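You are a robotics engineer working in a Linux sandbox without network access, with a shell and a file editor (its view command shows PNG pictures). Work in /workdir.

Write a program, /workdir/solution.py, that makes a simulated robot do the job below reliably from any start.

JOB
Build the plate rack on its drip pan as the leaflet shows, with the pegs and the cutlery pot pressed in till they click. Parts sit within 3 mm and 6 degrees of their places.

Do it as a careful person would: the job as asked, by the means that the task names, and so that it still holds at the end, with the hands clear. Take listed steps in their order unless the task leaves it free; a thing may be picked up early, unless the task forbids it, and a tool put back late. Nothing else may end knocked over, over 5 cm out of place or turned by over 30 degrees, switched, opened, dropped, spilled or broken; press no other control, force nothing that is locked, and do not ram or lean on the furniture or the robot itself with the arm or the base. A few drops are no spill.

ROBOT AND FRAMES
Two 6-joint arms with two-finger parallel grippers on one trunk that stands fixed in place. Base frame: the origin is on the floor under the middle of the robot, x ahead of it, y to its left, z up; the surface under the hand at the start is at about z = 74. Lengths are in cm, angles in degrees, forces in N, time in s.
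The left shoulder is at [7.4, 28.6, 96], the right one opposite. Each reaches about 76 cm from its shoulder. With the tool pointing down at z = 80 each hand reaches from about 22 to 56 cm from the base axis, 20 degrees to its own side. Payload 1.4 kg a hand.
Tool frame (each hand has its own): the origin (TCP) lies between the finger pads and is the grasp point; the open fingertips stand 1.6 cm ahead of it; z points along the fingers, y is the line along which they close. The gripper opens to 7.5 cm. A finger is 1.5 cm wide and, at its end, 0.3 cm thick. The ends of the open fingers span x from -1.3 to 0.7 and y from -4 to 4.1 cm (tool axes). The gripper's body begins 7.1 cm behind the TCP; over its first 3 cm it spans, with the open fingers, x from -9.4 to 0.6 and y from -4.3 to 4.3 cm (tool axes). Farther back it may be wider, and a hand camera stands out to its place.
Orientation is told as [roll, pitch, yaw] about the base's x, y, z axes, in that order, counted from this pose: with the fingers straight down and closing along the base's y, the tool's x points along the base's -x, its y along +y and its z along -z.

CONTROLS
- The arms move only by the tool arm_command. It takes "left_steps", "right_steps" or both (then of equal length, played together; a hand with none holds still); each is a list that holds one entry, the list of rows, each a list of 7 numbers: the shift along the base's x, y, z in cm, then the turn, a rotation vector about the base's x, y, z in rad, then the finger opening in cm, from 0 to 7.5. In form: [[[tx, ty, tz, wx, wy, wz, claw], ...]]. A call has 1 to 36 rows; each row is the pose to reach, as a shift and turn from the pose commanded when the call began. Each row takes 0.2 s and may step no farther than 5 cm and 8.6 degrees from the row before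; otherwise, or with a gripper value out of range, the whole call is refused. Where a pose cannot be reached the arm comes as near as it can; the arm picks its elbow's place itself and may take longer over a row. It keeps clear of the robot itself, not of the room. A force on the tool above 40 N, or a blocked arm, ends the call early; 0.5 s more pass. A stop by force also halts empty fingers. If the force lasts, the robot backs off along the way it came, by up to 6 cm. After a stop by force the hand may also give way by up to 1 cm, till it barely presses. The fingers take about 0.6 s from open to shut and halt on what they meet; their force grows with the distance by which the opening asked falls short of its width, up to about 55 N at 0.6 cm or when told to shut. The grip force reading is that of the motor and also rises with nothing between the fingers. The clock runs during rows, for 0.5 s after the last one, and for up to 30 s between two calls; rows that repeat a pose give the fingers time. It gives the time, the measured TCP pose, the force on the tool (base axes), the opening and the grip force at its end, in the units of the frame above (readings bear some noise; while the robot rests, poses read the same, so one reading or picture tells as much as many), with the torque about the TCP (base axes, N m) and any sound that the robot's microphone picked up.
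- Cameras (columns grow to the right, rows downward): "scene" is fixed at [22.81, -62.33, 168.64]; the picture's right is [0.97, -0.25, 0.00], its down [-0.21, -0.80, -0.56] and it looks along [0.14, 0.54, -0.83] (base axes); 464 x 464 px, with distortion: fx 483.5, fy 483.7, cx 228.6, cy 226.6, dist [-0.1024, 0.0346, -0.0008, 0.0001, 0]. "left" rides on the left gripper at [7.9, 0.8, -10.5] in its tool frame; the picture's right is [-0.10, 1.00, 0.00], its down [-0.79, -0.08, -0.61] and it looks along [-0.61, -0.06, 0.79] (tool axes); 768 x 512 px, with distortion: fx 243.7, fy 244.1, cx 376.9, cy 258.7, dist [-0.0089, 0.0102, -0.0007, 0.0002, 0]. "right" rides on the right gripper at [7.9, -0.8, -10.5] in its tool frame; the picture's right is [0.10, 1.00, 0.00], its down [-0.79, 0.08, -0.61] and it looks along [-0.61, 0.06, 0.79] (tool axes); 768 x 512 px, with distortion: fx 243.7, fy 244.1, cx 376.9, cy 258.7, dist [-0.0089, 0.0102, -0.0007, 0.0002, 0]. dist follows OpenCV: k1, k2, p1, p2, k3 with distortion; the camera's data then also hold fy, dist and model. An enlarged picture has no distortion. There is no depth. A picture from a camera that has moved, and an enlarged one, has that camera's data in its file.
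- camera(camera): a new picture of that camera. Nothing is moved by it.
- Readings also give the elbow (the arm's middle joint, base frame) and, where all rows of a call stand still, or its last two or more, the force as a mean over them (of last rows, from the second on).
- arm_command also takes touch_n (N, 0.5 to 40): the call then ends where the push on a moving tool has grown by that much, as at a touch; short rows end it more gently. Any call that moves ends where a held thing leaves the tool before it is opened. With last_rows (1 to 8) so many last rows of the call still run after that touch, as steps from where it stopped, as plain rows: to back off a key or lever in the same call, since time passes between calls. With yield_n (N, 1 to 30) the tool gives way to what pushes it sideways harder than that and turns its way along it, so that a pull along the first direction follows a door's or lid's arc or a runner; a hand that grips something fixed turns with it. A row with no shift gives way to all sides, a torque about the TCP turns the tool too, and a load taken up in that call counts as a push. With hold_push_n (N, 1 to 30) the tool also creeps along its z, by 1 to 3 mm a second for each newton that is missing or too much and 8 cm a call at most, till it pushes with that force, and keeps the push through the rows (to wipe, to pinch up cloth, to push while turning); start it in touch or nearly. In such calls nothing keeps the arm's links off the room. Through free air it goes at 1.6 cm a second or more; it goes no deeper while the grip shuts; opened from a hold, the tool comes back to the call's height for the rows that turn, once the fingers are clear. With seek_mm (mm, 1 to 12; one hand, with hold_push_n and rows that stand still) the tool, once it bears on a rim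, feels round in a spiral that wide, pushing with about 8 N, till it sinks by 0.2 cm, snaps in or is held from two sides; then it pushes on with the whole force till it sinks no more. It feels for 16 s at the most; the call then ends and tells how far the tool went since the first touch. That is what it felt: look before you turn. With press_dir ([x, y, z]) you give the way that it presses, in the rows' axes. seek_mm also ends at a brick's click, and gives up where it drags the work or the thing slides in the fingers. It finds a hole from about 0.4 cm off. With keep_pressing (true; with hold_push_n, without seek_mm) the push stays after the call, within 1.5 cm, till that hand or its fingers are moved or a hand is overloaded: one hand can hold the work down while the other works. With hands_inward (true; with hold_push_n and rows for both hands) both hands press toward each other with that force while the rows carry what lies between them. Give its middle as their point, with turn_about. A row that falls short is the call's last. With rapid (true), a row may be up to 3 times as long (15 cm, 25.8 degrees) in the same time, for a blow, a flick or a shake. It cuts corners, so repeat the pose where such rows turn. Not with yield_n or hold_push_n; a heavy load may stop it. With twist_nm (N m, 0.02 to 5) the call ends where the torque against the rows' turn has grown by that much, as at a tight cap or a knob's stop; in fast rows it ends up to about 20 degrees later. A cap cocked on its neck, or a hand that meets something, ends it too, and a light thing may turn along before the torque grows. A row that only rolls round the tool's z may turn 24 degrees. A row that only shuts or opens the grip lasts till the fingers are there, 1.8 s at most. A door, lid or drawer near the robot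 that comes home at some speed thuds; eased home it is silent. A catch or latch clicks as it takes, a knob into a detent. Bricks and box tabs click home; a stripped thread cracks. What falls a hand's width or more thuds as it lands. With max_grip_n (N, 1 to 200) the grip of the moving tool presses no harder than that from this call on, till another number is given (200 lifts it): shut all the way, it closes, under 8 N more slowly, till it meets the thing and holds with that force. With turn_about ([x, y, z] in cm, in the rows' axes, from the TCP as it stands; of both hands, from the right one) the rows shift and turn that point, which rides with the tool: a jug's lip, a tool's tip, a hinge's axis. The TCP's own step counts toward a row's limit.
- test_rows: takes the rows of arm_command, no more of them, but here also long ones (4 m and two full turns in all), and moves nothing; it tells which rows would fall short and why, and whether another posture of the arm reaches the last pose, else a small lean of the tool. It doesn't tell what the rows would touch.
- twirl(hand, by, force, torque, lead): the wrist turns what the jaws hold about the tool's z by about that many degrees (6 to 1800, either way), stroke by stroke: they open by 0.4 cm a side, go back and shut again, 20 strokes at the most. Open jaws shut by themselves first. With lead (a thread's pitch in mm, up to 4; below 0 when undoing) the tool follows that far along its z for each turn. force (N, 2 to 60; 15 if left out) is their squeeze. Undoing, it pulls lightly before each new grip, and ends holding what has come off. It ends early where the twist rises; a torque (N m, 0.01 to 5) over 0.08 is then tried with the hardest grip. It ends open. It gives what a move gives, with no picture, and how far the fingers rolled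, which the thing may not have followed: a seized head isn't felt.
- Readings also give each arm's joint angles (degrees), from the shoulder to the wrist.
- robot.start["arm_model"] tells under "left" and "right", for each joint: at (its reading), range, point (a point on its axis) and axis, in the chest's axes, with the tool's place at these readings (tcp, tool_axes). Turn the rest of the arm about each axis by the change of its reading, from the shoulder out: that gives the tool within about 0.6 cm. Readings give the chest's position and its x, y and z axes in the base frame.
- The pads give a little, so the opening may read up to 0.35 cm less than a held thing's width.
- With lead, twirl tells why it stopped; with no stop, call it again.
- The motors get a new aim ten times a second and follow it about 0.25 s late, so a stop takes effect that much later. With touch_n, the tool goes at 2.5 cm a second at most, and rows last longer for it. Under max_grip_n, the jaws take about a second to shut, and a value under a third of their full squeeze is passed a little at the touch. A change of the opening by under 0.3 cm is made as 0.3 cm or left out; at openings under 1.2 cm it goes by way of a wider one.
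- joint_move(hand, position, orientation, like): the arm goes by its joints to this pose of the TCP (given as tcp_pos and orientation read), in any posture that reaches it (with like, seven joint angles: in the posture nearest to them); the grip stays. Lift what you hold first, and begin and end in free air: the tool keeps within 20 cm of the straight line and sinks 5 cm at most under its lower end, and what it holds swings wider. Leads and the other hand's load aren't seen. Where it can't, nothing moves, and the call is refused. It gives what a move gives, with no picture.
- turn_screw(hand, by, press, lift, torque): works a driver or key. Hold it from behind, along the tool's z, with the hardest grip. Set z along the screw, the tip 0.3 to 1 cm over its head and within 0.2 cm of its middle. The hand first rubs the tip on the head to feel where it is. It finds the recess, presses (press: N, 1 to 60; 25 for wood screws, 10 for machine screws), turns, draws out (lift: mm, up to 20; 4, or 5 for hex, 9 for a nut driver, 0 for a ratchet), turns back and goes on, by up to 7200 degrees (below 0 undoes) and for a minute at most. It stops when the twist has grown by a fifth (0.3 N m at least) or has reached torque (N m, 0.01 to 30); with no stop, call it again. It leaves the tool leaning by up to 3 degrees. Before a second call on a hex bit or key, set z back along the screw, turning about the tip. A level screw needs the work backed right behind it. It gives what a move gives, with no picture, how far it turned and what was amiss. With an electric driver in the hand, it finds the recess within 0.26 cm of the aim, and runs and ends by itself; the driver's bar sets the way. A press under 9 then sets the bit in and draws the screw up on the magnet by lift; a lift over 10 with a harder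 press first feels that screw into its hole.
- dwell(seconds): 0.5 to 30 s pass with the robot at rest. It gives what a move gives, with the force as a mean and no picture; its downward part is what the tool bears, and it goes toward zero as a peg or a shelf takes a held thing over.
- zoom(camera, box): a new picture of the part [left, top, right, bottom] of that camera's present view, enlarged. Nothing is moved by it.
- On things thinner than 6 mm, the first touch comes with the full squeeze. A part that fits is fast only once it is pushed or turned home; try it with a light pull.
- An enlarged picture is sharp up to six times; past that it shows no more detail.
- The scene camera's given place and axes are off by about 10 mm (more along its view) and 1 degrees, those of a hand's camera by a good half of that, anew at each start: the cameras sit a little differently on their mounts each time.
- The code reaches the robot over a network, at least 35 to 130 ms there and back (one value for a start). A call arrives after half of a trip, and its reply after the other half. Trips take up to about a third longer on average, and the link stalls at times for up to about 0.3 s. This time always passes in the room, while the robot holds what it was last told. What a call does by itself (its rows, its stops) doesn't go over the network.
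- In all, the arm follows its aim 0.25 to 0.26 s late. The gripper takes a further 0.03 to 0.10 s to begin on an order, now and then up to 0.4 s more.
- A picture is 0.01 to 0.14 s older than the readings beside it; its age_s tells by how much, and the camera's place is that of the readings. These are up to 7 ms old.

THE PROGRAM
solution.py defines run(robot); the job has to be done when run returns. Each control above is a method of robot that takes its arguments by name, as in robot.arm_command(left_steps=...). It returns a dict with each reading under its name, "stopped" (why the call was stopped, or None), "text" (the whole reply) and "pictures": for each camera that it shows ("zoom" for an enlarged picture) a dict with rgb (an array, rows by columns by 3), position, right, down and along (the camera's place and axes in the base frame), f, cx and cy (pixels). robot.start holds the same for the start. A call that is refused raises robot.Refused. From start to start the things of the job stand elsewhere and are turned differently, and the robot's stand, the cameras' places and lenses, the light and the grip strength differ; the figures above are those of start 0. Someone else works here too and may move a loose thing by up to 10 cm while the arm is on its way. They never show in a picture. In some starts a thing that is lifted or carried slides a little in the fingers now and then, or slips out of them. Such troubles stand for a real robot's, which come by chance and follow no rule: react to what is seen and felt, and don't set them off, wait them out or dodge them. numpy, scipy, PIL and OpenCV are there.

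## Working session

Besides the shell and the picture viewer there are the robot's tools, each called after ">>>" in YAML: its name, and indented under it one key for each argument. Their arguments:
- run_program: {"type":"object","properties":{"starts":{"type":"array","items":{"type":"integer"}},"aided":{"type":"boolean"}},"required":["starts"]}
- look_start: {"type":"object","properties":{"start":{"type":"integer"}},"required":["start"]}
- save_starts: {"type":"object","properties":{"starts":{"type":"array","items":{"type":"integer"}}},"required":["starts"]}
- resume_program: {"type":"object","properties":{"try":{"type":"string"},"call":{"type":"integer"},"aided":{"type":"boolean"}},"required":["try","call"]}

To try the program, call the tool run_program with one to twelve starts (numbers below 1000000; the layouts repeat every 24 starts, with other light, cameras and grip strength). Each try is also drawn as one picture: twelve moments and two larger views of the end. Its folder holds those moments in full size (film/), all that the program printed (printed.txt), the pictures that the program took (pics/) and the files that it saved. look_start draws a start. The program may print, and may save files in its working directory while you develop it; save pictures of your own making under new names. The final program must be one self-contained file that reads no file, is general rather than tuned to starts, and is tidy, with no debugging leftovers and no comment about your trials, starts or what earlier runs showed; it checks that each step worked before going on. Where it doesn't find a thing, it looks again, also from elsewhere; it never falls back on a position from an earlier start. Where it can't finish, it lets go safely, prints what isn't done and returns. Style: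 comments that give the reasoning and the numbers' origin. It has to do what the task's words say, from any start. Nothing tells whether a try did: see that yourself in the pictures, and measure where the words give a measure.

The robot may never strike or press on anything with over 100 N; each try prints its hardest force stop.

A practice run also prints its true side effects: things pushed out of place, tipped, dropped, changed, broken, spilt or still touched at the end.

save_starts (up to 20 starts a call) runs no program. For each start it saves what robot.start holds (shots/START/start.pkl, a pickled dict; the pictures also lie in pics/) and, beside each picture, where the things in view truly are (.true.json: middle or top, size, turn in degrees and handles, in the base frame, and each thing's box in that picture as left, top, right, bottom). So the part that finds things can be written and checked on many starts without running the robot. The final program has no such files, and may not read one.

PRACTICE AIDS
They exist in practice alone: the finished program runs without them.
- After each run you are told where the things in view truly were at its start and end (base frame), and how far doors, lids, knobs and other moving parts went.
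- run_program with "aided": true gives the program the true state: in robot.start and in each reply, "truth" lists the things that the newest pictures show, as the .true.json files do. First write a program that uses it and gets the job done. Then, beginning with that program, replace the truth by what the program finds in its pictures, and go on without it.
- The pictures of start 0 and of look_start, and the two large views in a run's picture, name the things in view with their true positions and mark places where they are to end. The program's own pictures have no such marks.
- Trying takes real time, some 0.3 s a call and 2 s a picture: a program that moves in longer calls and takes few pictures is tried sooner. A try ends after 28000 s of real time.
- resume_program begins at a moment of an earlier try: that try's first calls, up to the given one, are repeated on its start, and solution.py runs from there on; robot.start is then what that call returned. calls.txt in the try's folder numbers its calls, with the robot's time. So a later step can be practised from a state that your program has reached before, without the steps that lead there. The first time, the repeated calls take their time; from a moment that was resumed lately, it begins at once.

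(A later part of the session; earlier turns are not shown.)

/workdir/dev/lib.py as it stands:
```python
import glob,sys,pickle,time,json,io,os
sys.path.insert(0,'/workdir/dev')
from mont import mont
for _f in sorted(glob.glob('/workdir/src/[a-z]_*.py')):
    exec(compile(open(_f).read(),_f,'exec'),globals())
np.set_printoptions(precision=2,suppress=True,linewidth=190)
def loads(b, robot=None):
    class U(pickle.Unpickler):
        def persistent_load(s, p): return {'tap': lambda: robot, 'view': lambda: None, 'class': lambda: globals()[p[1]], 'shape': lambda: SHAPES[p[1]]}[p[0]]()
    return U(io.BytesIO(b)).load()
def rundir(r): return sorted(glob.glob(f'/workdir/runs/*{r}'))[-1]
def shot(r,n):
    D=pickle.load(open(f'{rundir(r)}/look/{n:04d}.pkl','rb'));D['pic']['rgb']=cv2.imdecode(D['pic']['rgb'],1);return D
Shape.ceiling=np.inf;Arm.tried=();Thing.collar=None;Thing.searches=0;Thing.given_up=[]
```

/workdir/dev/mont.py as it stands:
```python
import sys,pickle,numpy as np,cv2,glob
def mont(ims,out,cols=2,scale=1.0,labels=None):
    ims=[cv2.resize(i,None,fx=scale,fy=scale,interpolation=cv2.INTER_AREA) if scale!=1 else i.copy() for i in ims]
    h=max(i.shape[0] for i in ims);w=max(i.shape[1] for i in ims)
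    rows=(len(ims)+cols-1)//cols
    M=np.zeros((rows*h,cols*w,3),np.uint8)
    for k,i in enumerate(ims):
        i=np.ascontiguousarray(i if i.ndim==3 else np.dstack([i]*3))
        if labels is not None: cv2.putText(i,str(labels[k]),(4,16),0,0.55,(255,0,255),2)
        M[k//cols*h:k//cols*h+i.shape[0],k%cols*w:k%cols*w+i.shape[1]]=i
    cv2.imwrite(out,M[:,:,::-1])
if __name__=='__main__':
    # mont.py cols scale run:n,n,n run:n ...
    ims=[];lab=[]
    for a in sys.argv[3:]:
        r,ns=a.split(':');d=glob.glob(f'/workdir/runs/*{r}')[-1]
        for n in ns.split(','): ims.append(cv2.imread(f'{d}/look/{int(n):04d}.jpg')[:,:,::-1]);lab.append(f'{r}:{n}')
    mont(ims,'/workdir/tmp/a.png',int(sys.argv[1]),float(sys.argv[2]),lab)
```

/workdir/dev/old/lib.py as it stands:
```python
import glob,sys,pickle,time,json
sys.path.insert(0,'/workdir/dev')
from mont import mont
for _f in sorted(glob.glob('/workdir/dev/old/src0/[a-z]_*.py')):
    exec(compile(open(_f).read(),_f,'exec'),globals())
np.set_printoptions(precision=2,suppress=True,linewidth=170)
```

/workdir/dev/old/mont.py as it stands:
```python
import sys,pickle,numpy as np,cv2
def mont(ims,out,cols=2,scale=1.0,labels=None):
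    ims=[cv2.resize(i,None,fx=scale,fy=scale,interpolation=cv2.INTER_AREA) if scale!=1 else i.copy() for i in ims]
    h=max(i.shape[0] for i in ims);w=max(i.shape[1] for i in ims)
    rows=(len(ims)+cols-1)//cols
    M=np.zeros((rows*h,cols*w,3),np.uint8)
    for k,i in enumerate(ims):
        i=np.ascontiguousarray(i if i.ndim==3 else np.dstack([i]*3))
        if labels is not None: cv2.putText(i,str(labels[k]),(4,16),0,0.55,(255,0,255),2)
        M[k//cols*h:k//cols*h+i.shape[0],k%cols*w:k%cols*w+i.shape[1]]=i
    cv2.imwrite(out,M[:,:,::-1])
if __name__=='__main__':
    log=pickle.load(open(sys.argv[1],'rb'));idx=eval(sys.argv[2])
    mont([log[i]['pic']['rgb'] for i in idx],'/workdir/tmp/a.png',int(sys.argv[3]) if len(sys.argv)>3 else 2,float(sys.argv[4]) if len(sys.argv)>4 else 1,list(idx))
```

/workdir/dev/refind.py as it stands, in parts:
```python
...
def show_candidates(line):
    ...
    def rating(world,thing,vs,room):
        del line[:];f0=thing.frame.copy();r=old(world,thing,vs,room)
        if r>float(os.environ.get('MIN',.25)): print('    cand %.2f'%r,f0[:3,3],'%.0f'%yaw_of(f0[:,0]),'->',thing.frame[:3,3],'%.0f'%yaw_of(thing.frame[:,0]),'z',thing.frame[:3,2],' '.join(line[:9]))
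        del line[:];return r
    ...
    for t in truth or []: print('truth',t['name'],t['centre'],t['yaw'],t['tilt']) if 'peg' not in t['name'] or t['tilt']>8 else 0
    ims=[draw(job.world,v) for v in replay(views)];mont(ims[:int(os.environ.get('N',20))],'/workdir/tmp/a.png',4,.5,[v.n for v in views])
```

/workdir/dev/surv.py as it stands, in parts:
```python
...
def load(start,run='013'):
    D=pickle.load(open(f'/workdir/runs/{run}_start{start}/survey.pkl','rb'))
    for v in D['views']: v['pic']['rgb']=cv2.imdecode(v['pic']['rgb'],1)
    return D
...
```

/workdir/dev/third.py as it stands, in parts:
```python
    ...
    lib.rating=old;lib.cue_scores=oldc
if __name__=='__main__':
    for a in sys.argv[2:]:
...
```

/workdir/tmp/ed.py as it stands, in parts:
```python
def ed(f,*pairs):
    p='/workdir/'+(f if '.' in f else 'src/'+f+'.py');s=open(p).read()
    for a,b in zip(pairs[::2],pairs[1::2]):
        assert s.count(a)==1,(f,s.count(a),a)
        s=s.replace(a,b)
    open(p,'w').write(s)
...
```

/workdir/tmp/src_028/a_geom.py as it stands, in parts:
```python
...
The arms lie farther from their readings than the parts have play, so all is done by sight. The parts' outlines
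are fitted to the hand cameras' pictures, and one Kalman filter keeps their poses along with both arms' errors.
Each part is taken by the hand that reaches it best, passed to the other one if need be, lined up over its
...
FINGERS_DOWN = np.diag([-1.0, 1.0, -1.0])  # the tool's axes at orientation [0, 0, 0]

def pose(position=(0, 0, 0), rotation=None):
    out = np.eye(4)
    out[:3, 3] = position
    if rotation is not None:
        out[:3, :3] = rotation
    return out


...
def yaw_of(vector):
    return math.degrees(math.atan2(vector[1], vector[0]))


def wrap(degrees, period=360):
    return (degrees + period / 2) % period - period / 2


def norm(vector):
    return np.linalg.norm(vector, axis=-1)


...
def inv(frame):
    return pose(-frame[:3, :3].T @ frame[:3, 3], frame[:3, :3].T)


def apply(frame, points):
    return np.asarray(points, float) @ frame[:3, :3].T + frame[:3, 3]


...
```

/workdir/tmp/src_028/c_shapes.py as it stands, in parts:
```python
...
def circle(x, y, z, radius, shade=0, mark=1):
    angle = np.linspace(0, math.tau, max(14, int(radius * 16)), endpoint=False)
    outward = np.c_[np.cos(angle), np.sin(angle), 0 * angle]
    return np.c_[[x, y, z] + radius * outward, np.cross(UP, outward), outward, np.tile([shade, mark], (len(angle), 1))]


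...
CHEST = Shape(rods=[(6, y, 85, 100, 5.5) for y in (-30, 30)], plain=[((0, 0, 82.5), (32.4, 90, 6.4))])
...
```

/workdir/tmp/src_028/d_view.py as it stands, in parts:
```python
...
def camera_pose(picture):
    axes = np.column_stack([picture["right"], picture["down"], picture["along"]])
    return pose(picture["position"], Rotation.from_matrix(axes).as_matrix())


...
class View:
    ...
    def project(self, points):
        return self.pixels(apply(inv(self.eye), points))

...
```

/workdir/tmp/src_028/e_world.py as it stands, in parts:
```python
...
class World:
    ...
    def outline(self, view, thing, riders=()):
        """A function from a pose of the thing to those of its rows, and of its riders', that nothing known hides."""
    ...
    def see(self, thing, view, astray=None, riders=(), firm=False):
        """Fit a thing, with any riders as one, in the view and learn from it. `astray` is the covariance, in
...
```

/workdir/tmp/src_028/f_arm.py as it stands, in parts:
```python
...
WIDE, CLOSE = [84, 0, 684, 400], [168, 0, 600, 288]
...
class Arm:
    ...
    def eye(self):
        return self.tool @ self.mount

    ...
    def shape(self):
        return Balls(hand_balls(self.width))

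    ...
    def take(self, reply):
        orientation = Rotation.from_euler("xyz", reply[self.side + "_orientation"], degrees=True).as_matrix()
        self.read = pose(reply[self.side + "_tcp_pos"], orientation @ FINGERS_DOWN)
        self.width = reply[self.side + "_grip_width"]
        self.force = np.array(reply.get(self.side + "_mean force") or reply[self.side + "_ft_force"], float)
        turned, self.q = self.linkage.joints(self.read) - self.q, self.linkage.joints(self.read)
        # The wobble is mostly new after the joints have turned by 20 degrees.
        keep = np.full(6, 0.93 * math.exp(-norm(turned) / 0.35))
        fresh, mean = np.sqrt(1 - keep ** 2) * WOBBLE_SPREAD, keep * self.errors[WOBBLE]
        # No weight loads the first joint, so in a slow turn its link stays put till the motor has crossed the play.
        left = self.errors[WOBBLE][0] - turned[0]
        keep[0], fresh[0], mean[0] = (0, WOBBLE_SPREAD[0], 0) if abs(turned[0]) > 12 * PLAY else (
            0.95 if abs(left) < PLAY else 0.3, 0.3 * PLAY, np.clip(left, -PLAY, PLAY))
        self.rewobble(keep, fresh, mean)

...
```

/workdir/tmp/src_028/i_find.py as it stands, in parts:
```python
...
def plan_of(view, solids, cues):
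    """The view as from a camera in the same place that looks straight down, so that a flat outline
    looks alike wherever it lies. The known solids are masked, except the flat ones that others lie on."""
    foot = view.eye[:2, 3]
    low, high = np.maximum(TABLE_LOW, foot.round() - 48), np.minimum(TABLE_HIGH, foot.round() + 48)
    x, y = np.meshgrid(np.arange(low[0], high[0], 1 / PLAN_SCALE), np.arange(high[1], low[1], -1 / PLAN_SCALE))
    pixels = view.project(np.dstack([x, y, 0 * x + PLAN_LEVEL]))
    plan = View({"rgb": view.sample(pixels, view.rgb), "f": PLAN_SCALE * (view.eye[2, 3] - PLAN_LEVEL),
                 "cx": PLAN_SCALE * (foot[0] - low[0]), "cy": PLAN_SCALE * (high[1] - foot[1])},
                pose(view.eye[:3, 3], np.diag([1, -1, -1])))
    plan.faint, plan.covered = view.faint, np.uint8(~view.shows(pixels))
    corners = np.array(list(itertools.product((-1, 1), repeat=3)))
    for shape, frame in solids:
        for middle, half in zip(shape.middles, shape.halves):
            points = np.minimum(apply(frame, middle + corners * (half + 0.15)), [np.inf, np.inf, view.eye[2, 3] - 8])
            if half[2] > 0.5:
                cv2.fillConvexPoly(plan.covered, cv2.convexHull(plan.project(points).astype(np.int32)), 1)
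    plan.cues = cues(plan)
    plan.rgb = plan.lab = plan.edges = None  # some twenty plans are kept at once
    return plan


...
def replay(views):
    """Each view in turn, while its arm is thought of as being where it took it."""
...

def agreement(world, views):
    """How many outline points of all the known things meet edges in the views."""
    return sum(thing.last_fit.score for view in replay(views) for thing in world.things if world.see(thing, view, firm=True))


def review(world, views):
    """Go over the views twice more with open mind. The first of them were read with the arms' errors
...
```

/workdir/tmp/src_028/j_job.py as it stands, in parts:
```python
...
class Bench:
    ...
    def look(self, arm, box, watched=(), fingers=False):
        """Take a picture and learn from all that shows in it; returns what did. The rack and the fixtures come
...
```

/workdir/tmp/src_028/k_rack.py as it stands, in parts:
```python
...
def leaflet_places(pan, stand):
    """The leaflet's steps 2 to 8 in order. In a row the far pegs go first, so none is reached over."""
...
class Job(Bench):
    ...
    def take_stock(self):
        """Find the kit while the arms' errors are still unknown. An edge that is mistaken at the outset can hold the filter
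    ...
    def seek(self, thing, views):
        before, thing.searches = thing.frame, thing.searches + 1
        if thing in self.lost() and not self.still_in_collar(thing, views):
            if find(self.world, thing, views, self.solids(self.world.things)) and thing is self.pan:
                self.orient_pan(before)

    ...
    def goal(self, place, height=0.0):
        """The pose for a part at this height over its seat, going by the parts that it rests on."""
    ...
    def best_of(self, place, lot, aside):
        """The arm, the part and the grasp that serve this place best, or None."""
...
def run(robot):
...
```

```bash
cd /workdir/dev && cat > replay_final.py <<'E'
"""Replays the first survey of a try of the final build from its saved pictures."""
from lib import *
import lib
class Fake:
    class Refused(Exception): pass
    def __init__(s,start): s.start=pickle.load(open(f'/workdir/shots/{start}/start.pkl','rb'))
    def zoom(s,**k): return {'pictures':{'zoom':s.pic}}
def pictures(run):
    for f in sorted(glob.glob(rundir(run)+'/pics/*_zoom.png')):
        p=json.load(open(f[:-3]+'json'));p['rgb']=cv2.imread(f)[:,:,::-1].copy();p['n']=int(os.path.basename(f)[:3]);yield p
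def put(job,arm,p):
    read=camera_pose(p)@inv(arm.given_mount);s=arm.side
    arm.take({s+'_tcp_pos':read[:3,3],s+'_orientation':Rotation.from_matrix(read[:3,:3]@FINGERS_DOWN).as_euler('xyz',degrees=True),s+'_grip_width':7.5,s+'_ft_force':[0,0,0]})
    arm.aim=arm.read;arm.robot.pic=p
def first_survey(run,count=20):
    robot=Fake(int(run.split('start')[1]));job=Job(robot);views=[]
    for k,p in enumerate(itertools.islice(pictures(run),count)):
        arm=job.arms[k>=10];put(job,arm,p);job.look(arm,WIDE,fingers=k%10<3);job.view.n=p['n'];views.append(job.view)
    job.surveys=1
    return job,views
def draw(world,view):
    im=view.rgb.copy()
    for t in world.things:
        rows=world.outline(view,t)(t.pose)
        for p in view.project(apply(t.pose,rows[:,:3])): cv2.circle(im,tuple(int(x) for x in np.round(p*4)),4,(0,0,255),-1,cv2.LINE_AA,2)
    return im
if __name__=='__main__':
    job,views=first_survey(sys.argv[1]);job.survey=lambda:views;old=lib.agreement
    def show():
        for t in job.kit: print('  ',t.kind,t in job.world.things,*((t.frame[:3,3],'x',t.frame[:3,0],'z',t.frame[:3,2]) if t.frame is not None else ()))
    def ag(w,v):
        a=old(w,v);print('agreement',a);show();return a
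    lib.agreement=ag;job.take_stock();print('kept');show()
    job.places=leaflet_places(job.pan.frame,job.arms[1].linkage.base)
    for place in job.places[:2]:
        for t in job.kit[5:7]:
            if t in job.world.things:
                for aside in (0,.65,-.65):
                    b=job.best_of(place,[(t,t.frame)],aside);print(place.name,job.goal(place)[:3,3],t.frame[:3,3],aside,b and (b[0].side,b[2][:3,3],b[2][:3,2]))
                    if b: break
    mont([draw(job.world,v) for v in replay(views[:10])],'/workdir/tmp/a.png',3,.65,[v.n for v in views])
E
export OMP_NUM_THREADS=1 OPENBLAS_NUM_THREADS=1; (python replay_final.py 029_start142 > ../tmp/o142 2>&1 &) ; sleep 3; python replay_final.py 029_start139; sleep 5; cat ../tmp/o142
```

```text
agreement 24677.398218049217
   pan True [35.48 12.11 74.03] x [-0.01 -1.    0.  ] z [-0.  0.  1.]
   stand True [ 36.1  -20.35  73.96] x [ 0.03 -1.    0.  ] z [0. 0. 1.]
   green rail True [43.09 63.21 74.1 ] x [ 0.91  0.41 -0.  ] z [ 0.02 -0.04  1.  ]
   plain rail True [35.7  42.51 74.8 ] x [ 1.  0. -0.] z [ 0. -0.  1.]
   plain rail True [35.63 48.11 74.9 ] x [ 1.    0.01 -0.01] z [ 0.01 -0.03  1.  ]
   foot True [31.73 31.91 74.81] x [ 1.    0.01 -0.  ] z [ 0.   -0.01  1.  ]
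   foot True [17.12 -1.19 79.06] x [-0.01  1.   -0.02] z [-0.98 -0.    0.18]
   pot True [25.38 -7.76 77.71] x [ 0.01  0.01 -1.  ] z [ 0.44 -0.9  -0.  ]
agreement 24687.668799169358
   pan True [35.38 12.22 74.03] x [-0.01 -1.    0.  ] z [-0.  0.  1.]
   stand True [ 35.91 -20.25  73.96] x [ 0.03 -1.    0.  ] z [0. 0. 1.]
   green rail True [43.1  63.27 74.11] x [ 0.91  0.41 -0.01] z [ 0.02 -0.03  1.  ]
   plain rail True [35.66 42.61 74.81] x [ 1.  0. -0.] z [ 0. -0.  1.]
   plain rail True [35.61 48.21 74.91] x [ 1.    0.   -0.01] z [ 0.01 -0.03  1.  ]
   foot True [31.66 32.02 74.83] x [ 1.  0. -0.] z [ 0.   -0.01  1.  ]
   foot True [16.94 -1.06 78.88] x [-0.    1.   -0.02] z [-0.98 -0.    0.18]
   pot True [25.22 -7.62 77.71] x [-0.  0. -1.] z [ 0.44 -0.9  -0.  ]
kept
   pan True [35.38 12.22 74.03] x [-0.01 -1.    0.  ] z [-0.  0.  1.]
   stand True [ 35.91 -20.25  73.96] x [ 0.03 -1.    0.  ] z [0. 0. 1.]
   green rail True [43.1  63.27 74.11] x [ 0.91  0.41 -0.01] z [ 0.02 -0.03  1.  ]
   plain rail True [35.66 42.61 74.81] x [ 1.  0. -0.] z [ 0. -0.  1.]
   plain rail True [35.61 48.21 74.91] x [ 1.    0.   -0.01] z [ 0.01 -0.03  1.  ]
   foot True [31.66 32.02 74.83] x [ 1.  0. -0.] z [ 0.   -0.01  1.  ]
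   foot True [16.94 -1.06 78.88] x [-0.    1.   -0.02] z [-0.98 -0.    0.18]
   pot True [25.22 -7.62 77.71] x [-0.  0. -1.] z [ 0.44 -0.9  -0.  ]
left foot [35.47 24.22 74.43] [31.66 32.02 74.83] 0 ('left', array([0.  , 0.  , 2.18]), array([ 0.17,  0.  , -0.98]))
left foot [35.47 24.22 74.43] [16.94 -1.06 78.88] 0 None
left foot [35.47 24.22 74.43] [16.94 -1.06 78.88] 0.65 None
left foot [35.47 24.22 74.43] [16.94 -1.06 78.88] -0.65 None
right foot [35.28  0.22 74.44] [31.66 32.02 74.83] 0 ('left', array([0.  , 0.  , 2.18]), array([ 0.17,  0.  , -0.98]))
right foot [35.28  0.22 74.44] [16.94 -1.06 78.88] 0 None
right foot [35.28  0.22 74.44] [16.94 -1.06 78.88] 0.65 None
right foot [35.28  0.22 74.44] [16.94 -1.06 78.88] -0.65 None
agreement 22195.738501373777
   pan True [34.29 -1.83 74.04] x [1.   0.06 0.  ] z [-0.  0.  1.]
   stand True [ 34.98 -31.19  73.97] x [-0. -1.  0.] z [0. 0. 1.]
   green rail True [28.92 49.56 74.71] x [ 0.92 -0.39  0.03] z [0.01 0.1  0.99]
   plain rail True [34.08 39.97 74.87] x [-1.    0.09  0.  ] z [ 0.   -0.01  1.  ]
   plain rail True [33.59 34.4  74.88] x [-1.    0.09  0.  ] z [ 0.   -0.01  1.  ]
   foot True [28.63 18.22 74.47] x [-0.84  0.54  0.04] z [-0.   -0.08  1.  ]
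   foot True [14.02 16.76 74.91] x [0.01 1.   0.06] z [ 0.33 -0.06  0.94]
   pot True [ 28.82 -36.63  77.68] x [-0. -0. -1.] z [ 0.52  0.85 -0.  ]
agreement 22312.17397601103
   pan True [34.15 -1.89 74.04] x [1.   0.06 0.  ] z [-0. -0.  1.]
   stand True [ 34.8  -31.25  73.96] x [-0. -1.  0.] z [0. 0. 1.]
   green rail True [28.83 49.5  74.72] x [ 0.92 -0.4   0.03] z [0.01 0.1  0.99]
   plain rail True [33.98 39.9  74.88] x [-1.    0.09  0.  ] z [ 0.   -0.01  1.  ]
   plain rail True [33.49 34.34 74.89] x [-1.    0.09  0.  ] z [ 0.   -0.01  1.  ]
   foot True [28.5  18.17 74.49] x [-0.84  0.54  0.04] z [-0.01 -0.08  1.  ]
   foot True [13.83 19.92 75.1 ] x [0.01 1.   0.01] z [ 0.38 -0.02  0.92]
   pot True [ 28.63 -36.69  77.68] x [-0. -0. -1.] z [ 0.52  0.85 -0.  ]
kept
   pan True [34.15 -1.89 74.04] x [1.   0.06 0.  ] z [-0. -0.  1.]
   stand True [ 34.8  -31.25  73.96] x [-0. -1.  0.] z [0. 0. 1.]
   green rail True [28.83 49.5  74.72] x [ 0.92 -0.4   0.03] z [0.01 0.1  0.99]
   plain rail True [33.98 39.9  74.88] x [-1.    0.09  0.  ] z [ 0.   -0.01  1.  ]
   plain rail True [33.49 34.34 74.89] x [-1.    0.09  0.  ] z [ 0.   -0.01  1.  ]
   foot True [28.5  18.17 74.49] x [-0.84  0.54  0.04] z [-0.01 -0.08  1.  ]
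   foot True [13.83 19.92 75.1 ] x [0.01 1.   0.01] z [ 0.38 -0.02  0.92]
   pot True [ 28.63 -36.69  77.68] x [-0. -0. -1.] z [ 0.52  0.85 -0.  ]
left foot [22.17 -2.59 74.44] [28.5  18.17 74.49] 0 ('left', array([0.  , 0.  , 2.18]), array([-0.17,  0.  , -0.98]))
left foot [22.17 -2.59 74.44] [13.83 19.92 75.1 ] 0 None
left foot [22.17 -2.59 74.44] [13.83 19.92 75.1 ] 0.65 None
left foot [22.17 -2.59 74.44] [13.83 19.92 75.1 ] -0.65 None
right foot [46.13 -1.18 74.45] [28.5  18.17 74.49] 0 ('left', array([0.  , 0.  , 2.18]), array([-0.17,  0.  , -0.98]))
right foot [46.13 -1.18 74.45] [13.83 19.92 75.1 ] 0 None
right foot [46.13 -1.18 74.45] [13.83 19.92 75.1 ] 0.65 None
right foot [46.13 -1.18 74.45] [13.83 19.92 75.1 ] -0.65 None
```

```bash
cd /workdir/dev && cat > refoot.py <<'E'
from replay_final import *
line=[];see=World.see
def see2(self, thing, view, astray=None, riders=(), firm=False):
    ok = see(self, thing, view, astray, riders, firm); f = thing.last_fit
    if f: line.append(f'{view.n}{"+" if ok else "-"}{f.support*100:.0f}/{f.marks*100:.0f}n{len(f.met)}')
    return ok
World.see=see2
job,views=first_survey(sys.argv[1])
for t in job.kit[:2]: job.seek(t,views)
review(job.world,views)
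for t in job.kit[2:6]: job.seek(t,views)
old=lib.rating
def rating(world,thing,vs,room):
    del line[:];f0=thing.frame.copy();r=old(world,thing,vs,room)
    print('    cand %.2f'%r,f0[:3,3],'%.0f'%yaw_of(f0[:,0]),'->',thing.frame[:3,3],'%.0f'%yaw_of(thing.frame[:,0]),'z',thing.frame[:3,2],' '.join(line[:7])) if r>.25 or abs(f0[2,2])>.97 else 0
    return r
lib.rating=rating
job.seek(job.kit[6],views)
mont([draw(job.world,v) for v in replay(views[:9])],'/workdir/tmp/a%s.png'%sys.argv[1][-3:],3,.65,[v.n for v in views])
E
export OMP_NUM_THREADS=1 OPENBLAS_NUM_THREADS=1; (python refoot.py 029_start142 > ../tmp/o142 2>&1 &) ; python refoot.py 029_start139; sleep 5; echo; cat ../tmp/o142
```

```text
    cand 0.46 [31.8  37.26 74.6 ] 0 -> [31.98 37.81 73.77] 0 z [-0.   -0.21  0.98] 18+73/63n203 15+70/53n177 25-44/31n271 11+37/33n254 30+42/44n140 32+58/45n95 20+54/46n77
    cand 0.53 [31.77 37.34 74.6 ] 0 -> [31.7  37.32 74.77] 0 z [ 0.   -0.04  1.  ] 11+70/59n252 18+58/41n271 15-52/25n174 25+58/65n272 30+70/56n136 32+71/55n146 27+87/87n15
    cand 0.00 [16.07 -6.49 77.6 ] 90 -> [16.07 -6.49 77.6 ] 90 z [0. 0. 1.] 3-55/27n105
    cand 0.00 [16.1  -2.74 76.54] 91 -> [16.1  -2.74 76.54] 91 z [-0.    0.14  0.99] 27-61/4n143
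    cand 0.34 [24.98 37.34 74.6 ] 0 -> [25.03 37.37 74.48] -1 z [-0.03 -0.02  1.  ] 11+65/59n164 25-24/22n247 18-38/25n249 32-39/29n215 35+53/53n25 15+66/57n92 30+61/55n70
    cand 0.40 [25.02 37.06 74.67] 1 -> [25.1  37.18 74.16] 0 z [-0.01  0.05  1.  ] 25+51/45n201 18+44/42n262 11+53/51n165 32-34/29n199 35+35/35n31 15+59/65n93 30+50/54n71
    cand 0.45 [31.8  36.7  74.71] 0 -> [31.74 37.3  74.65] 0 z [ 0.   -0.03  1.  ] 18+70/53n262 15-54/25n174 25-47/17n271 11+70/58n252 30+72/56n136 32+72/55n146 20+58/54n76
    cand 0.52 [31.77 36.78 74.71] 0 -> [31.63 37.28 74.78] 0 z [ 0.   -0.05  1.  ] 11+69/60n252 18+70/57n260 15+63/51n177 25+40/35n271 30+69/56n135 32+72/55n147 20+58/54n76
    cand 0.38 [24.98 36.78 74.71] 0 -> [24.84 37.14 74.64] 0 z [0.02 0.03 1.  ] 11+57/63n164 25+49/42n195 18-37/24n249 32-32/32n214 35-31/35n58 27+36/36n32 15+63/68n92
    cand 0.35 [25.02 36.5  74.78] 1 -> [24.94 37.07 74.53] 0 z [-0.01  0.04  1.  ] 25+47/36n201 18-37/22n251 11+55/58n164 32-31/27n217 35+38/46n41 15+60/62n93 30+55/54n70
    cand 0.50 [31.8  37.82 74.71] 0 -> [31.66 37.44 74.84] 0 z [ 0.01 -0.08  1.  ] 18+66/58n218 15-52/26n174 25+61/54n270 11-49/47n253 30+53/57n134 32+64/55n147 20+56/57n77
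    cand 0.40 [31.77 37.9  74.71] 0 -> [31.85 38.57 74.46] -0 z [-0.01 -0.48  0.88] 11+56/61n199 18-50/26n261 15+52/37n177 25-37/31n265 30+63/36n166 32+51/61n143 20+33/38n75
    cand 0.35 [24.98 37.9  74.71] 0 -> [25.31 38.65 73.41] -0 z [-0.01 -0.47  0.88] 11+59/65n127 25-29/23n247 18-38/25n258 32+45/39n148 15+52/38n94 30+47/34n54
    cand 0.65 [17.2  -2.55 77.71] 91 -> [17.21 -1.38 79.08] 90 z [-0.98  0.    0.18] 27+86/86n98 35+80/80n113 8-23/23n81 11+79/79n61 3+78/78n58 6+94/94n29 32+66/66n63
    cand 0.35 [24.95 35.96 75.85] 1 -> [26.57 35.96 76.44] 0 z [-0.   1.  -0.1] 25+54/38n275 18-40/24n218 11-43/14n144 32+55/55n124 35+36/36n36 27+57/57n32 15-49/11n94

    cand 0.53 [29.23 29.34 74.6 ] 174 -> [29.06 29.55 74.63] 175 z [ 0. -0.  1.] 25+62/58n254 6+63/66n148 15+57/47n131 18+47/42n261 11+62/48n262 30+75/60n157 32+80/69n189
    cand 0.52 [28.88 29.53 74.6 ] 174 -> [28.95 29.58 74.65] 175 z [ 0. -0.  1.] 18+52/44n208 15+56/42n165 11+62/50n262 25+61/58n254 30+74/59n157 32+80/68n189 28+78/65n189
    cand 0.77 [15.1  15.43 75.8 ] 90 -> [14.09 16.57 75.28] 89 z [ 0.35 -0.05  0.94] 32+90/90n107 11+84/84n47 18+76/76n53 35+84/84n54 28+87/87n50
    cand 0.33 [14.81 16.71 74.6 ] 90 -> [14.88 16.65 74.07] 90 z [-0.14  0.01  0.99] 28+52/52n105 11+51/51n104 18+47/47n106 32+48/47n123
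    cand 0.73 [15.62  3.22 76.79] 92 -> [14.8   2.61 77.31] 91 z [0.19 0.11 0.98] 3+77/77n105 11+75/75n106 32-79/79n78 35+80/80n105 28+85/85n53 8+68/68n50 18+79/79n35
    cand 0.33 [15.9  23.53 75.27] 85 -> [15.43 22.97 75.59] 85 z [0.16 0.04 0.99] 11+45/37n120 18+40/41n100 32-32/26n190 35-32/39n158
```

View /workdir/tmp/a139.png

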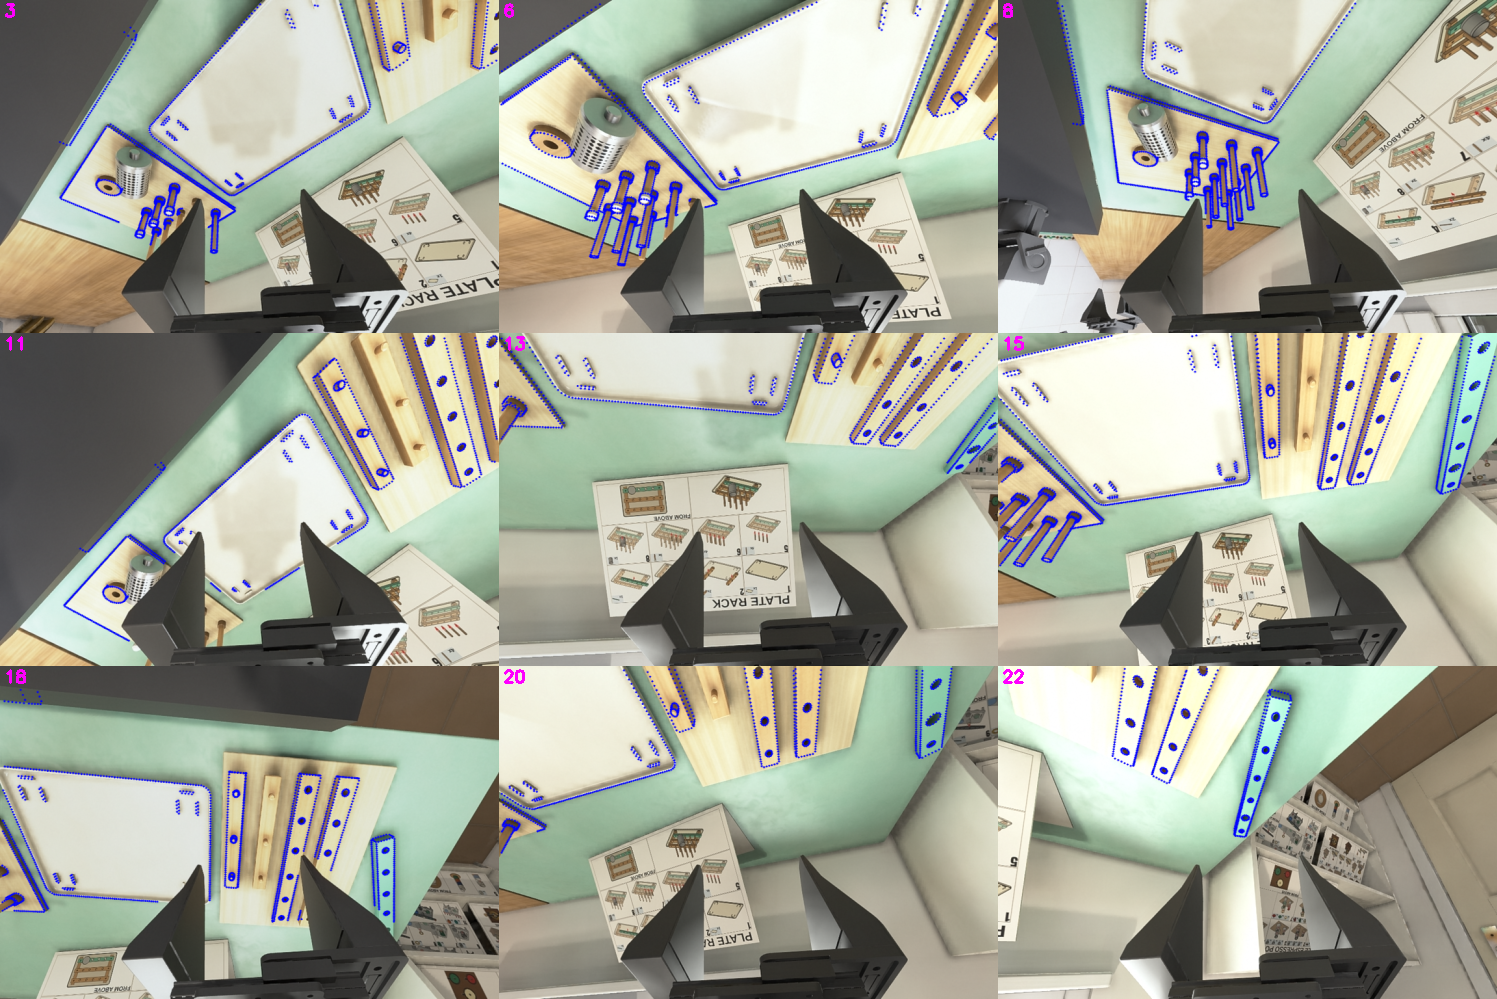

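```bash
cd /workdir/tmp && cat ed.py && cat > e63.py <<'E'
from ed import *
ed('i_find', '''        for middle, half in zip(shape.middles, shape.halves):
            points = np.minimum(apply(frame, middle + corners * (half + 0.15)), [np.inf, np.inf, view.eye[2, 3] - 8])
''', '''        # The chest is not fitted, so it shows off its place by the arms' errors, and its edge would pass for a bar's.
        margin = 1.8 if shape is CHEST else 0.15
        for middle, half in zip(shape.middles, shape.halves):
            points = np.minimum(apply(frame, middle + corners * (half + margin)), [np.inf, np.inf, view.eye[2, 3] - 8])
''')
E
python e63.py && cd ../dev && export OMP_NUM_THREADS=1 OPENBLAS_NUM_THREADS=1; (python refoot.py 029_start142 > ../tmp/o142 2>&1 &) ; python refoot.py 029_start139; sleep 5; echo; cat ../tmp/o142; ls ../shots | tr '\n' ' '; ls ../runs | tr '\n' ' ' | tail -c 1500
```

```text
def ed(f,*pairs):
    p='/workdir/'+(f if '.' in f else 'src/'+f+'.py');s=open(p).read()
    for a,b in zip(pairs[::2],pairs[1::2]):
        assert s.count(a)==1,(f,s.count(a),a)
        s=s.replace(a,b)
    open(p,'w').write(s)
def cut(f,a,b,new):
    """replace from marker a up to (not including) marker b (None = end)"""
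    p='/workdir/'+(f if '.' in f else 'src/'+f+'.py');s=open(p).read();assert s.count(a)==1,(f,s.count(a),a)
    i=s.index(a);j=s.index(b,i) if b else len(s)
    open(p,'w').write(s[:i]+new+s[j:])
    cand 0.49 [31.8  31.92 74.6 ] 0 -> [31.83 32.08 74.36] -0 z [ 0.   -0.02  1.  ] 18+70/60n219 15+70/53n183 25-30/38n272 11+62/40n271 30+76/58n190 32+78/67n248 27+77/67n223
    cand 0.44 [31.77 32.   74.6 ] 0 -> [31.81 32.12 74.37] 0 z [ 0.01 -0.04  1.  ] 11+54/42n270 15+66/52n142 18+52/40n271 25+35/42n272 30+66/54n189 32+75/66n248 27+74/64n226
    cand 0.35 [24.75 31.74 75.27] 2 -> [24.74 32.13 74.96] 3 z [ 0.05 -0.2   0.98] 11+39/47n196 18-31/22n248 25-31/46n198 32+41/44n254 35-21/24n137 27-36/27n257 6+43/39n48
    cand 0.00 [38.25 31.74 74.67] -1 -> [38.   31.12 74.54] 2 z [0.01 0.35 0.94] 25+54/37n218 20+37/38n134 13-33/28n152 15-39/23n270 18-37/21n271 6-31/20n199 11-27/34n265
    cand 0.38 [38.59 31.92 74.6 ] 0 -> [38.58 31.97 74.68] -0 z [-0. -0.  1.] 18+48/44n218 20+46/35n173 13-33/18n156 15+42/40n272 6+43/44n210 11+45/45n271 25+49/40n271
    cand 0.36 [24.74 31.91 75.2 ] 0 -> [25.02 31.19 74.4 ] 0 z [-0.    0.25  0.97] 25+63/56n154 18-35/23n247 11+42/37n208 32+40/35n256 35-31/36n138 27+42/35n256 6+35/46n52
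    cand 0.53 [31.77 31.44 74.71] 0 -> [31.78 31.9  74.65] 0 z [0.01 0.01 1.  ] 11+54/53n271 15+58/54n184 18+62/43n270 25+62/56n270 30+69/56n189 32+75/67n248 27+73/64n225
    cand 0.44 [24.77 31.18 75.38] 2 -> [24.77 31.62 75.16] 0 z [0.01 0.06 1.  ] 11+47/51n197 18+41/40n248 25+53/56n202 32+43/44n256 35-23/20n123 27-29/23n244 6+45/65n45
    cand 0.35 [24.74 31.35 75.31] 0 -> [25.1  31.   74.41] 0 z [0.   0.36 0.93] 25+63/55n154 18-28/24n246 11-33/37n211 32+36/35n256 35-30/30n135 27+43/47n257 6+41/41n53
    cand 0.39 [31.77 32.57 74.71] 0 -> [31.85 33.16 73.64] 0 z [-0.01 -0.35  0.94] 11+72/60n270 15-48/20n181 18-27/38n261 25+34/37n265 30-52/21n155 32+42/50n248 27+44/37n222
    cand 0.35 [38.59 32.49 74.71] 0 -> [38.57 32.05 74.68] -0 z [0.01 0.01 1.  ] 18+52/41n271 20+47/34n173 13+37/45n160 15-28/25n272 6+40/39n209 11+38/42n271 25+49/36n271
    cand 0.40 [24.74 32.47 75.31] 0 -> [24.81 32.26 74.88] 0 z [-0.   -0.16  0.99] 25+45/53n213 18+36/34n251 11+43/33n199 32+45/45n256 35-24/27n137 27+44/43n245 6+45/59n46
    cand 0.35 [38.59 30.82 75.79] 0 -> [38.84 27.87 76.03] 0 z [-0.    1.   -0.09] 18+58/40n262 20-46/25n178 13-31/25n128 15+48/35n231 6-36/15n160 11-37/22n195 25-24/19n263

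    cand 0.35 [29.31 29.61 74.6 ] 174 -> [29.13 29.99 74.59] 175 z [-0.02 -0.23  0.97] 3+61/45n105 6-24/30n150 15-40/20n167 18+50/38n261 11+58/40n263 25+34/40n250 30+46/39n156
    cand 0.52 [29.23 29.34 74.6 ] 174 -> [29.08 29.54 74.62] 175 z [ 0. -0.  1.] 25+62/58n255 6+63/66n148 15+56/47n130 18+47/41n261 11+62/48n262 30+75/60n157 32+80/69n189
    cand 0.51 [22.25 30.   74.67] 174 -> [22.21 30.17 74.61] 175 z [ 0.   -0.01  1.  ] 18+45/41n153 11+51/51n192 25+58/57n166 32+60/58n215 35+46/49n84 28+64/63n204 6+54/70n67
    cand 0.50 [22.45 30.3  74.6 ] 171 -> [22.31 30.19 74.65] 175 z [ 0. -0.  1.] 25+58/59n167 18+45/39n202 11+50/47n191 32+60/59n214 28+63/61n206 6+54/70n67 15+56/51n64
    cand 0.35 [35.77 29.16 74.6 ] 177 -> [35.82 29.   74.65] 175 z [ 0. -0.  1.] 6+40/45n231 20-29/35n158 15-38/31n197 18+33/33n272 11+39/39n271 3-35/30n191 25+37/40n270
    cand 0.36 [36.01 28.85 74.6 ] 177 -> [35.86 29.   74.65] 175 z [ 0.   -0.01  1.  ] 25+38/41n271 20-29/34n158 6+40/46n232 15-38/31n197 18-32/29n272 11+39/39n271 3-35/29n191
    cand 0.38 [29.37 30.16 74.71] 174 -> [29.13 30.07 74.61] 175 z [-0.02 -0.24  0.97] 3+61/43n105 6-29/34n150 15-45/32n168 18+48/36n262 11+59/41n263 25+34/40n250 30+45/39n156
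    cand 0.46 [29.29 29.89 74.71] 174 -> [29.02 29.63 75.02] 175 z [ 0.   -0.03  1.  ] 25+51/49n256 6-60/58n148 15+58/41n166 18+42/41n261 11+51/42n261 30+73/62n155 32+79/68n189
    cand 0.50 [22.3  30.56 74.78] 174 -> [22.27 30.23 74.55] 175 z [ 0.   -0.01  1.  ] 18+49/47n156 11+53/50n192 25+59/60n166 32+60/58n214 35+45/49n84 28+65/64n204 6+55/69n67
    cand 0.44 [22.54 30.86 74.71] 171 -> [22.33 30.43 75.08] 175 z [-0.01 -0.14  0.99] 25+53/55n166 18+44/45n196 11+43/43n189 32+51/52n212 28+54/59n203 6+38/50n67 15+43/40n81
    cand 0.50 [29.26 29.05 74.71] 174 -> [29.08 29.51 74.67] 175 z [ 0.   -0.01  1.  ] 3+65/53n107 6+64/64n148 15+56/45n130 18+47/47n261 11+61/47n262 25+61/60n254 30+76/61n157
    cand 0.34 [29.17 28.78 74.71] 174 -> [29.09 28.45 74.02] 175 z [0.04 0.34 0.94] 25+50/45n199 6-38/25n151 15-44/22n167 18-44/26n261 11-30/28n256 30+40/39n167 32+36/46n203
    cand 0.35 [22.19 29.44 74.78] 174 -> [22.21 30.01 74.42] 174 z [-0.01  0.08  1.  ] 18+43/40n153 11-31/46n194 25+34/51n168 32-33/30n207 35-22/34n87 28+47/51n204 6+41/50n67
    cand 0.32 [29.11 28.24 75.79] 174 -> [29.37 28.28 76.07] 176 z [ 0.07  0.95 -0.31] 25+55/34n271 6+54/54n94 15-43/8n138 18-41/11n219
    cand 0.29 [22.28 29.22 75.79] 171 -> [22.43 28.65 75.68] 175 z [ 0.07  0.94 -0.33] 25+53/33n176 18-34/15n190 11+34/33n152 32-30/30n133
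0 1 10 11 136 139 142 144 147 2 3 4 5 6 7 8 9 016_start0 016_start3 016_start5 016_start7 016_start8 016_start9 017_start9 018_start9 019_start9 020_start5 021_start24 021_start26 021_start28 021_start29 021_start30 021_start34 022_start24 022_start26 022_start28 022_start29 022_start30 022_start34 023_start25 023_start27 023_start28 023_start29 023_start30 023_start31 023_start32 023_start33 023_start34 023_start35 023_start48 023_start50 024_start72 024_start73 024_start74 024_start75 024_start76 024_start77 024_start78 024_start79 024_start80 024_start81 024_start82 024_start83 025_start12 025_start13 025_start14 025_start15 025_start16 025_start17 025_start18 025_start19 025_start20 025_start21 025_start22 025_start23 026_start100 026_start101 026_start102 026_start103 026_start104 026_start105 026_start106 026_start107 026_start108 026_start109 026_start110 026_start111 027_start112 027_start113 027_start114 027_start115 027_start116 027_start117 027_start118 027_start119 027_start120 027_start121 027_start122 027_start123 028_start124 028_start125 028_start126 028_start127 028_start128 028_start129 028_start130 028_start131 028_start132 028_start133 028_start134 028_start135 029_start136 029_start137 029_start138 029_start139 029_start140 029_start141 029_start142 029_start143 029_start144 029_start145 029_start146 029_start147 
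```

>>> save_starts:
  starts: [100,101,102,103,104,105,106,107,108,109,110,111,112,113,114,115,116,117,118,119]

```text
shots/100: start.pkl, pics/000_scene.true.json, pics/000_right.true.json, pics/000_left.true.json
shots/101: start.pkl, pics/000_scene.true.json, pics/000_right.true.json, pics/000_left.true.json
shots/102: start.pkl, pics/000_scene.true.json, pics/000_right.true.json, pics/000_left.true.json
shots/103: start.pkl, pics/000_scene.true.json, pics/000_right.true.json, pics/000_left.true.json
shots/104: start.pkl, pics/000_scene.true.json, pics/000_right.true.json, pics/000_left.true.json
shots/105: start.pkl, pics/000_scene.true.json, pics/000_right.true.json, pics/000_left.true.json
shots/106: start.pkl, pics/000_scene.true.json, pics/000_right.true.json, pics/000_left.true.json
shots/107: start.pkl, pics/000_scene.true.json, pics/000_right.true.json, pics/000_left.true.json
shots/108: start.pkl, pics/000_scene.true.json, pics/000_right.true.json, pics/000_left.true.json
shots/109: start.pkl, pics/000_scene.true.json, pics/000_right.true.json, pics/000_left.true.json
shots/110: start.pkl, pics/000_scene.true.json, pics/000_right.true.json, pics/000_left.true.json
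shots/111: start.pkl, pics/000_scene.true.json, pics/000_right.true.json, pics/000_left.true.json
shots/112: start.pkl, pics/000_scene.true.json, pics/000_right.true.json, pics/000_left.true.json
shots/113: start.pkl, pics/000_scene.true.json, pics/000_right.true.json, pics/000_left.true.json
shots/114: start.pkl, pics/000_scene.true.json, pics/000_right.true.json, pics/000_left.true.json
shots/115: start.pkl, pics/000_scene.true.json, pics/000_right.true.json, pics/000_left.true.json
shots/116: start.pkl, pics/000_scene.true.json, pics/000_right.true.json, pics/000_left.true.json
shots/117: start.pkl, pics/000_scene.true.json, pics/000_right.true.json, pics/000_left.true.json
shots/118: start.pkl, pics/000_scene.true.json, pics/000_right.true.json, pics/000_left.true.json
shots/119: start.pkl, pics/000_scene.true.json, pics/000_right.true.json, pics/000_left.true.json
```

>>> save_starts:
  starts: [120,121,122,123,124,125,126,127,128,129,130,131,132,133,134,135,137,138,140,141]

```text
shots/120: start.pkl, pics/000_scene.true.json, pics/000_right.true.json, pics/000_left.true.json
shots/121: start.pkl, pics/000_scene.true.json, pics/000_right.true.json, pics/000_left.true.json
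shots/122: start.pkl, pics/000_scene.true.json, pics/000_right.true.json, pics/000_left.true.json
shots/123: start.pkl, pics/000_scene.true.json, pics/000_right.true.json, pics/000_left.true.json
shots/124: start.pkl, pics/000_scene.true.json, pics/000_right.true.json, pics/000_left.true.json
shots/125: start.pkl, pics/000_scene.true.json, pics/000_right.true.json, pics/000_left.true.json
shots/126: start.pkl, pics/000_scene.true.json, pics/000_right.true.json, pics/000_left.true.json
shots/127: start.pkl, pics/000_scene.true.json, pics/000_right.true.json, pics/000_left.true.json
shots/128: start.pkl, pics/000_scene.true.json, pics/000_right.true.json, pics/000_left.true.json
shots/129: start.pkl, pics/000_scene.true.json, pics/000_right.true.json, pics/000_left.true.json
shots/130: start.pkl, pics/000_scene.true.json, pics/000_right.true.json, pics/000_left.true.json
shots/131: start.pkl, pics/000_scene.true.json, pics/000_right.true.json, pics/000_left.true.json
shots/132: start.pkl, pics/000_scene.true.json, pics/000_right.true.json, pics/000_left.true.json
shots/133: start.pkl, pics/000_scene.true.json, pics/000_right.true.json, pics/000_left.true.json
shots/134: start.pkl, pics/000_scene.true.json, pics/000_right.true.json, pics/000_left.true.json
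shots/135: start.pkl, pics/000_scene.true.json, pics/000_right.true.json, pics/000_left.true.json
shots/137: start.pkl, pics/000_scene.true.json, pics/000_right.true.json, pics/000_left.true.json
shots/138: start.pkl, pics/000_scene.true.json, pics/000_right.true.json, pics/000_left.true.json
shots/140: start.pkl, pics/000_scene.true.json, pics/000_right.true.json, pics/000_left.true.json
shots/141: start.pkl, pics/000_scene.true.json, pics/000_right.true.json, pics/000_left.true.json
```

>>> save_starts:
  starts: [143,145,146]

```text
shots/143: start.pkl, pics/000_scene.true.json, pics/000_right.true.json, pics/000_left.true.json
shots/145: start.pkl, pics/000_scene.true.json, pics/000_right.true.json, pics/000_left.true.json
shots/146: start.pkl, pics/000_scene.true.json, pics/000_right.true.json, pics/000_left.true.json
```

```bash
cd /workdir && head -c 900 shots/139/pics/000_scene.true.json; echo; grep -n "def truth_things" -A14 dev/*.py | head -30
```

```text
{"time_s": 0.0, "things": [{"name": "drip pan", "centre": [34.6, 12.4, 74.7], "size": [31.6, 22.2, 1.4], "yaw": -91.0, "tilt": 0, "foot_top_z": [74.0, 75.4], "box": [136, 162, 285, 311]}, {"name": "rack foot", "centre": [31.0, 32.2, 76.6], "size": [2.4, 19.0, 3.7], "yaw": -90.0, "tilt": 0, "foot_top_z": [74.8, 78.5], "box": [116, 157, 197, 188]}, {"name": "rack foot", "centre": [31.0, 37.4, 76.6], "size": [2.4, 19.0, 3.7], "yaw": -90.0, "tilt": 0, "foot_top_z": [74.8, 78.5], "box": [109, 138, 188, 172]}, {"name": "plain rail", "centre": [35.0, 42.8, 75.7], "size": [28.0, 2.8, 1.8], "yaw": 0.0, "tilt": 0, "foot_top_z": [74.8, 76.6], "box": [99, 109, 212, 158]}, {"name": "plain rail", "centre": [35.0, 48.4, 75.7], "size": [28.0, 2.8, 1.8], "yaw": 0.0, "tilt": 0, "foot_top_z": [74.8, 76.6], "box": [92, 118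, 146, 142]}, {"name": "green rail", "centre": [42.6, 63.5, 74.9], "size": [28.0, 2.8,
dev/dbg.py:8:def truth_things(truth):
dev/dbg.py-9-    out=[];pegs=[]
dev/dbg.py-10-    for t in truth:
dev/dbg.py-11-        n=t['name'];c=np.array(t['centre']);k={'drip pan':'pan','rack foot':'foot'}.get(n,n)
dev/dbg.py-12-        if 'peg' in k: pegs.append((k,c,t['yaw']));continue
dev/dbg.py-13-        h={'pan':.7,'foot':1.85}.get(k,.9)
dev/dbg.py-14-        out.append((k,pose(c-[0,0,h],yawed(t['yaw']+(90 if k=='foot' else 0))),t['tilt']))
dev/dbg.py-15-    L=np.array([c for k,c,_ in pegs if k=='long peg'])
dev/dbg.py-16-    if len(L)==8:
dev/dbg.py-17-        u=np.linalg.svd(L[:,:2]-L[:,:2].mean(0))[2][0];u=u*-np.sign(u[1]);R=yawed(yaw_of(u))
dev/dbg.py-18-        out.append(('stand',pose(np.r_[L[:,:2].mean(0),74]-R@[0,9.375,0],R),0))
dev/dbg.py-19-    return out
dev/dbg.py-20-def deg(s): return s*[1,1,1,57.3,57.3,57.3]
```

```bash
cd /workdir/dev && cat > regstock.py <<'E'
from replay_final import *
def truth_of(start):
    T={}
    for f in glob.glob(f'/workdir/shots/{start}/pics/*.true.json'):
        for t in json.load(open(f))['things']: T[t['name'],*t['centre']]=t
    return list(T.values())
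def survey_length(run):
    last=0;n=0
    for l in open(rundir(run)+'/calls.txt'):
        w=l.split()
        if float(w[1])-last>12 or n==20: break
        last=float(w[1]);n+=w[3]=='zoom'
    return n
def first(run):
    robot=Fake(int(run.split('start')[1]));job=Job(robot);views=[];count={}
    for p in itertools.islice(pictures(run),survey_length(run)):
        arm=job.arms[p['position'][1]<0];put(job,arm,p);count[arm]=count.get(arm,0)+1
        job.look(arm,WIDE,fingers=count[arm]<=3);job.view.n=p['n'];views.append(job.view)
    job.surveys=1
    return job,views
if __name__=='__main__':
  for run in sys.argv[1:]:
    job,views=first(run);job.survey=lambda:views;job.take_stock();tr=truth_of(run.split('start')[1]);out=[]
    for t in job.kit:
        if t not in job.world.things: out.append(t.kind[:2]+':LOST');continue
        c=[x for x in tr if x['name']=={'pan':'drip pan','foot':'rack foot'}.get(t.kind,t.kind)]
        if not c: out.append(f'{t.kind[:2]}:({t.frame[0,3]:.0f},{t.frame[1,3]:.0f},{t.frame[2,3]:.0f})');continue
        m=apply(t.frame,(0,0,{'pan':.7,'foot':1.85}.get(t.kind,.9)));x=min(c,key=lambda x:norm(m-x['centre']));d=norm(m-x['centre'])
        a=wrap(yaw_of(t.frame[:,0])-x['yaw']-(90 if t.kind=='foot' else 0),360 if t.kind=='green rail' else 180)
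        out.append(f'{t.kind[:2]}:{d:.1f}/{a:.0f}'+('!!' if d>2.2 or abs(a)>6 else ''))
    print(run,len(views),' '.join(out),flush=True)
E
export OMP_NUM_THREADS=1 OPENBLAS_NUM_THREADS=1; cd /workdir/dev; R=$(ls ../runs | grep -E '^02[6-9]_' | sort -r); echo $R | tr ' ' '\n' | xargs -P 2 -n 1 python regstock.py > ../tmp/regstock.txt 2>&1 &
sleep 570; cat /workdir/tmp/regstock.txt
```

```text
029_start147 20 pa:0.9/0 st:(46,-26,74) gr:0.5/1 pl:0.5/1 pl:0.5/1 fo:0.6/1 fo:0.7/1 po:(48,-43,77)
029_start146 20 pa:0.3/-1 st:(40,-23,74) gr:0.7/-0 pl:0.6/-1 pl:0.4/-0 fo:0.4/-1 fo:0.3/-0 po:(26,4,77)
029_start145 20 pa:0.4/-1 st:(41,-20,74) gr:0.9/-0 pl:0.7/0 pl:0.7/-0 fo:0.6/-0 fo:0.6/-0 po:(31,-7,78)
029_start144 20 pa:0.3/0 st:(35,-31,74) gr:0.3/0 pl:0.3/-0 pl:0.3/-0 fo:0.3/-0 fo:0.3/-0 po:(61,-32,77)
029_start143 20 pa:1.3/0 st:(43,-21,74) gr:0.9/1 pl:0.9/0 pl:1.0/0 fo:1.1/0 fo:0.9/0 po:(28,-24,78)
029_start142 20 pa:0.2/-1 st:(35,-31,74) gr:0.3/-0 pl:0.2/-0 pl:0.3/-0 fo:0.2/0 fo:0.2/-0 po:(29,-37,78)
029_start141 20 pa:0.7/0 st:(47,-16,74) gr:0.5/1 pl:0.6/0 pl:0.6/0 fo:0.7/0 fo:0.6/0 po:(49,-36,77)
029_start140 20 pa:0.8/1 st:(40,-20,74) gr:1.2/1 pl:1.0/1 pl:1.0/1 fo:0.9/1 fo:0.9/1 po:(26,-12,78)
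```

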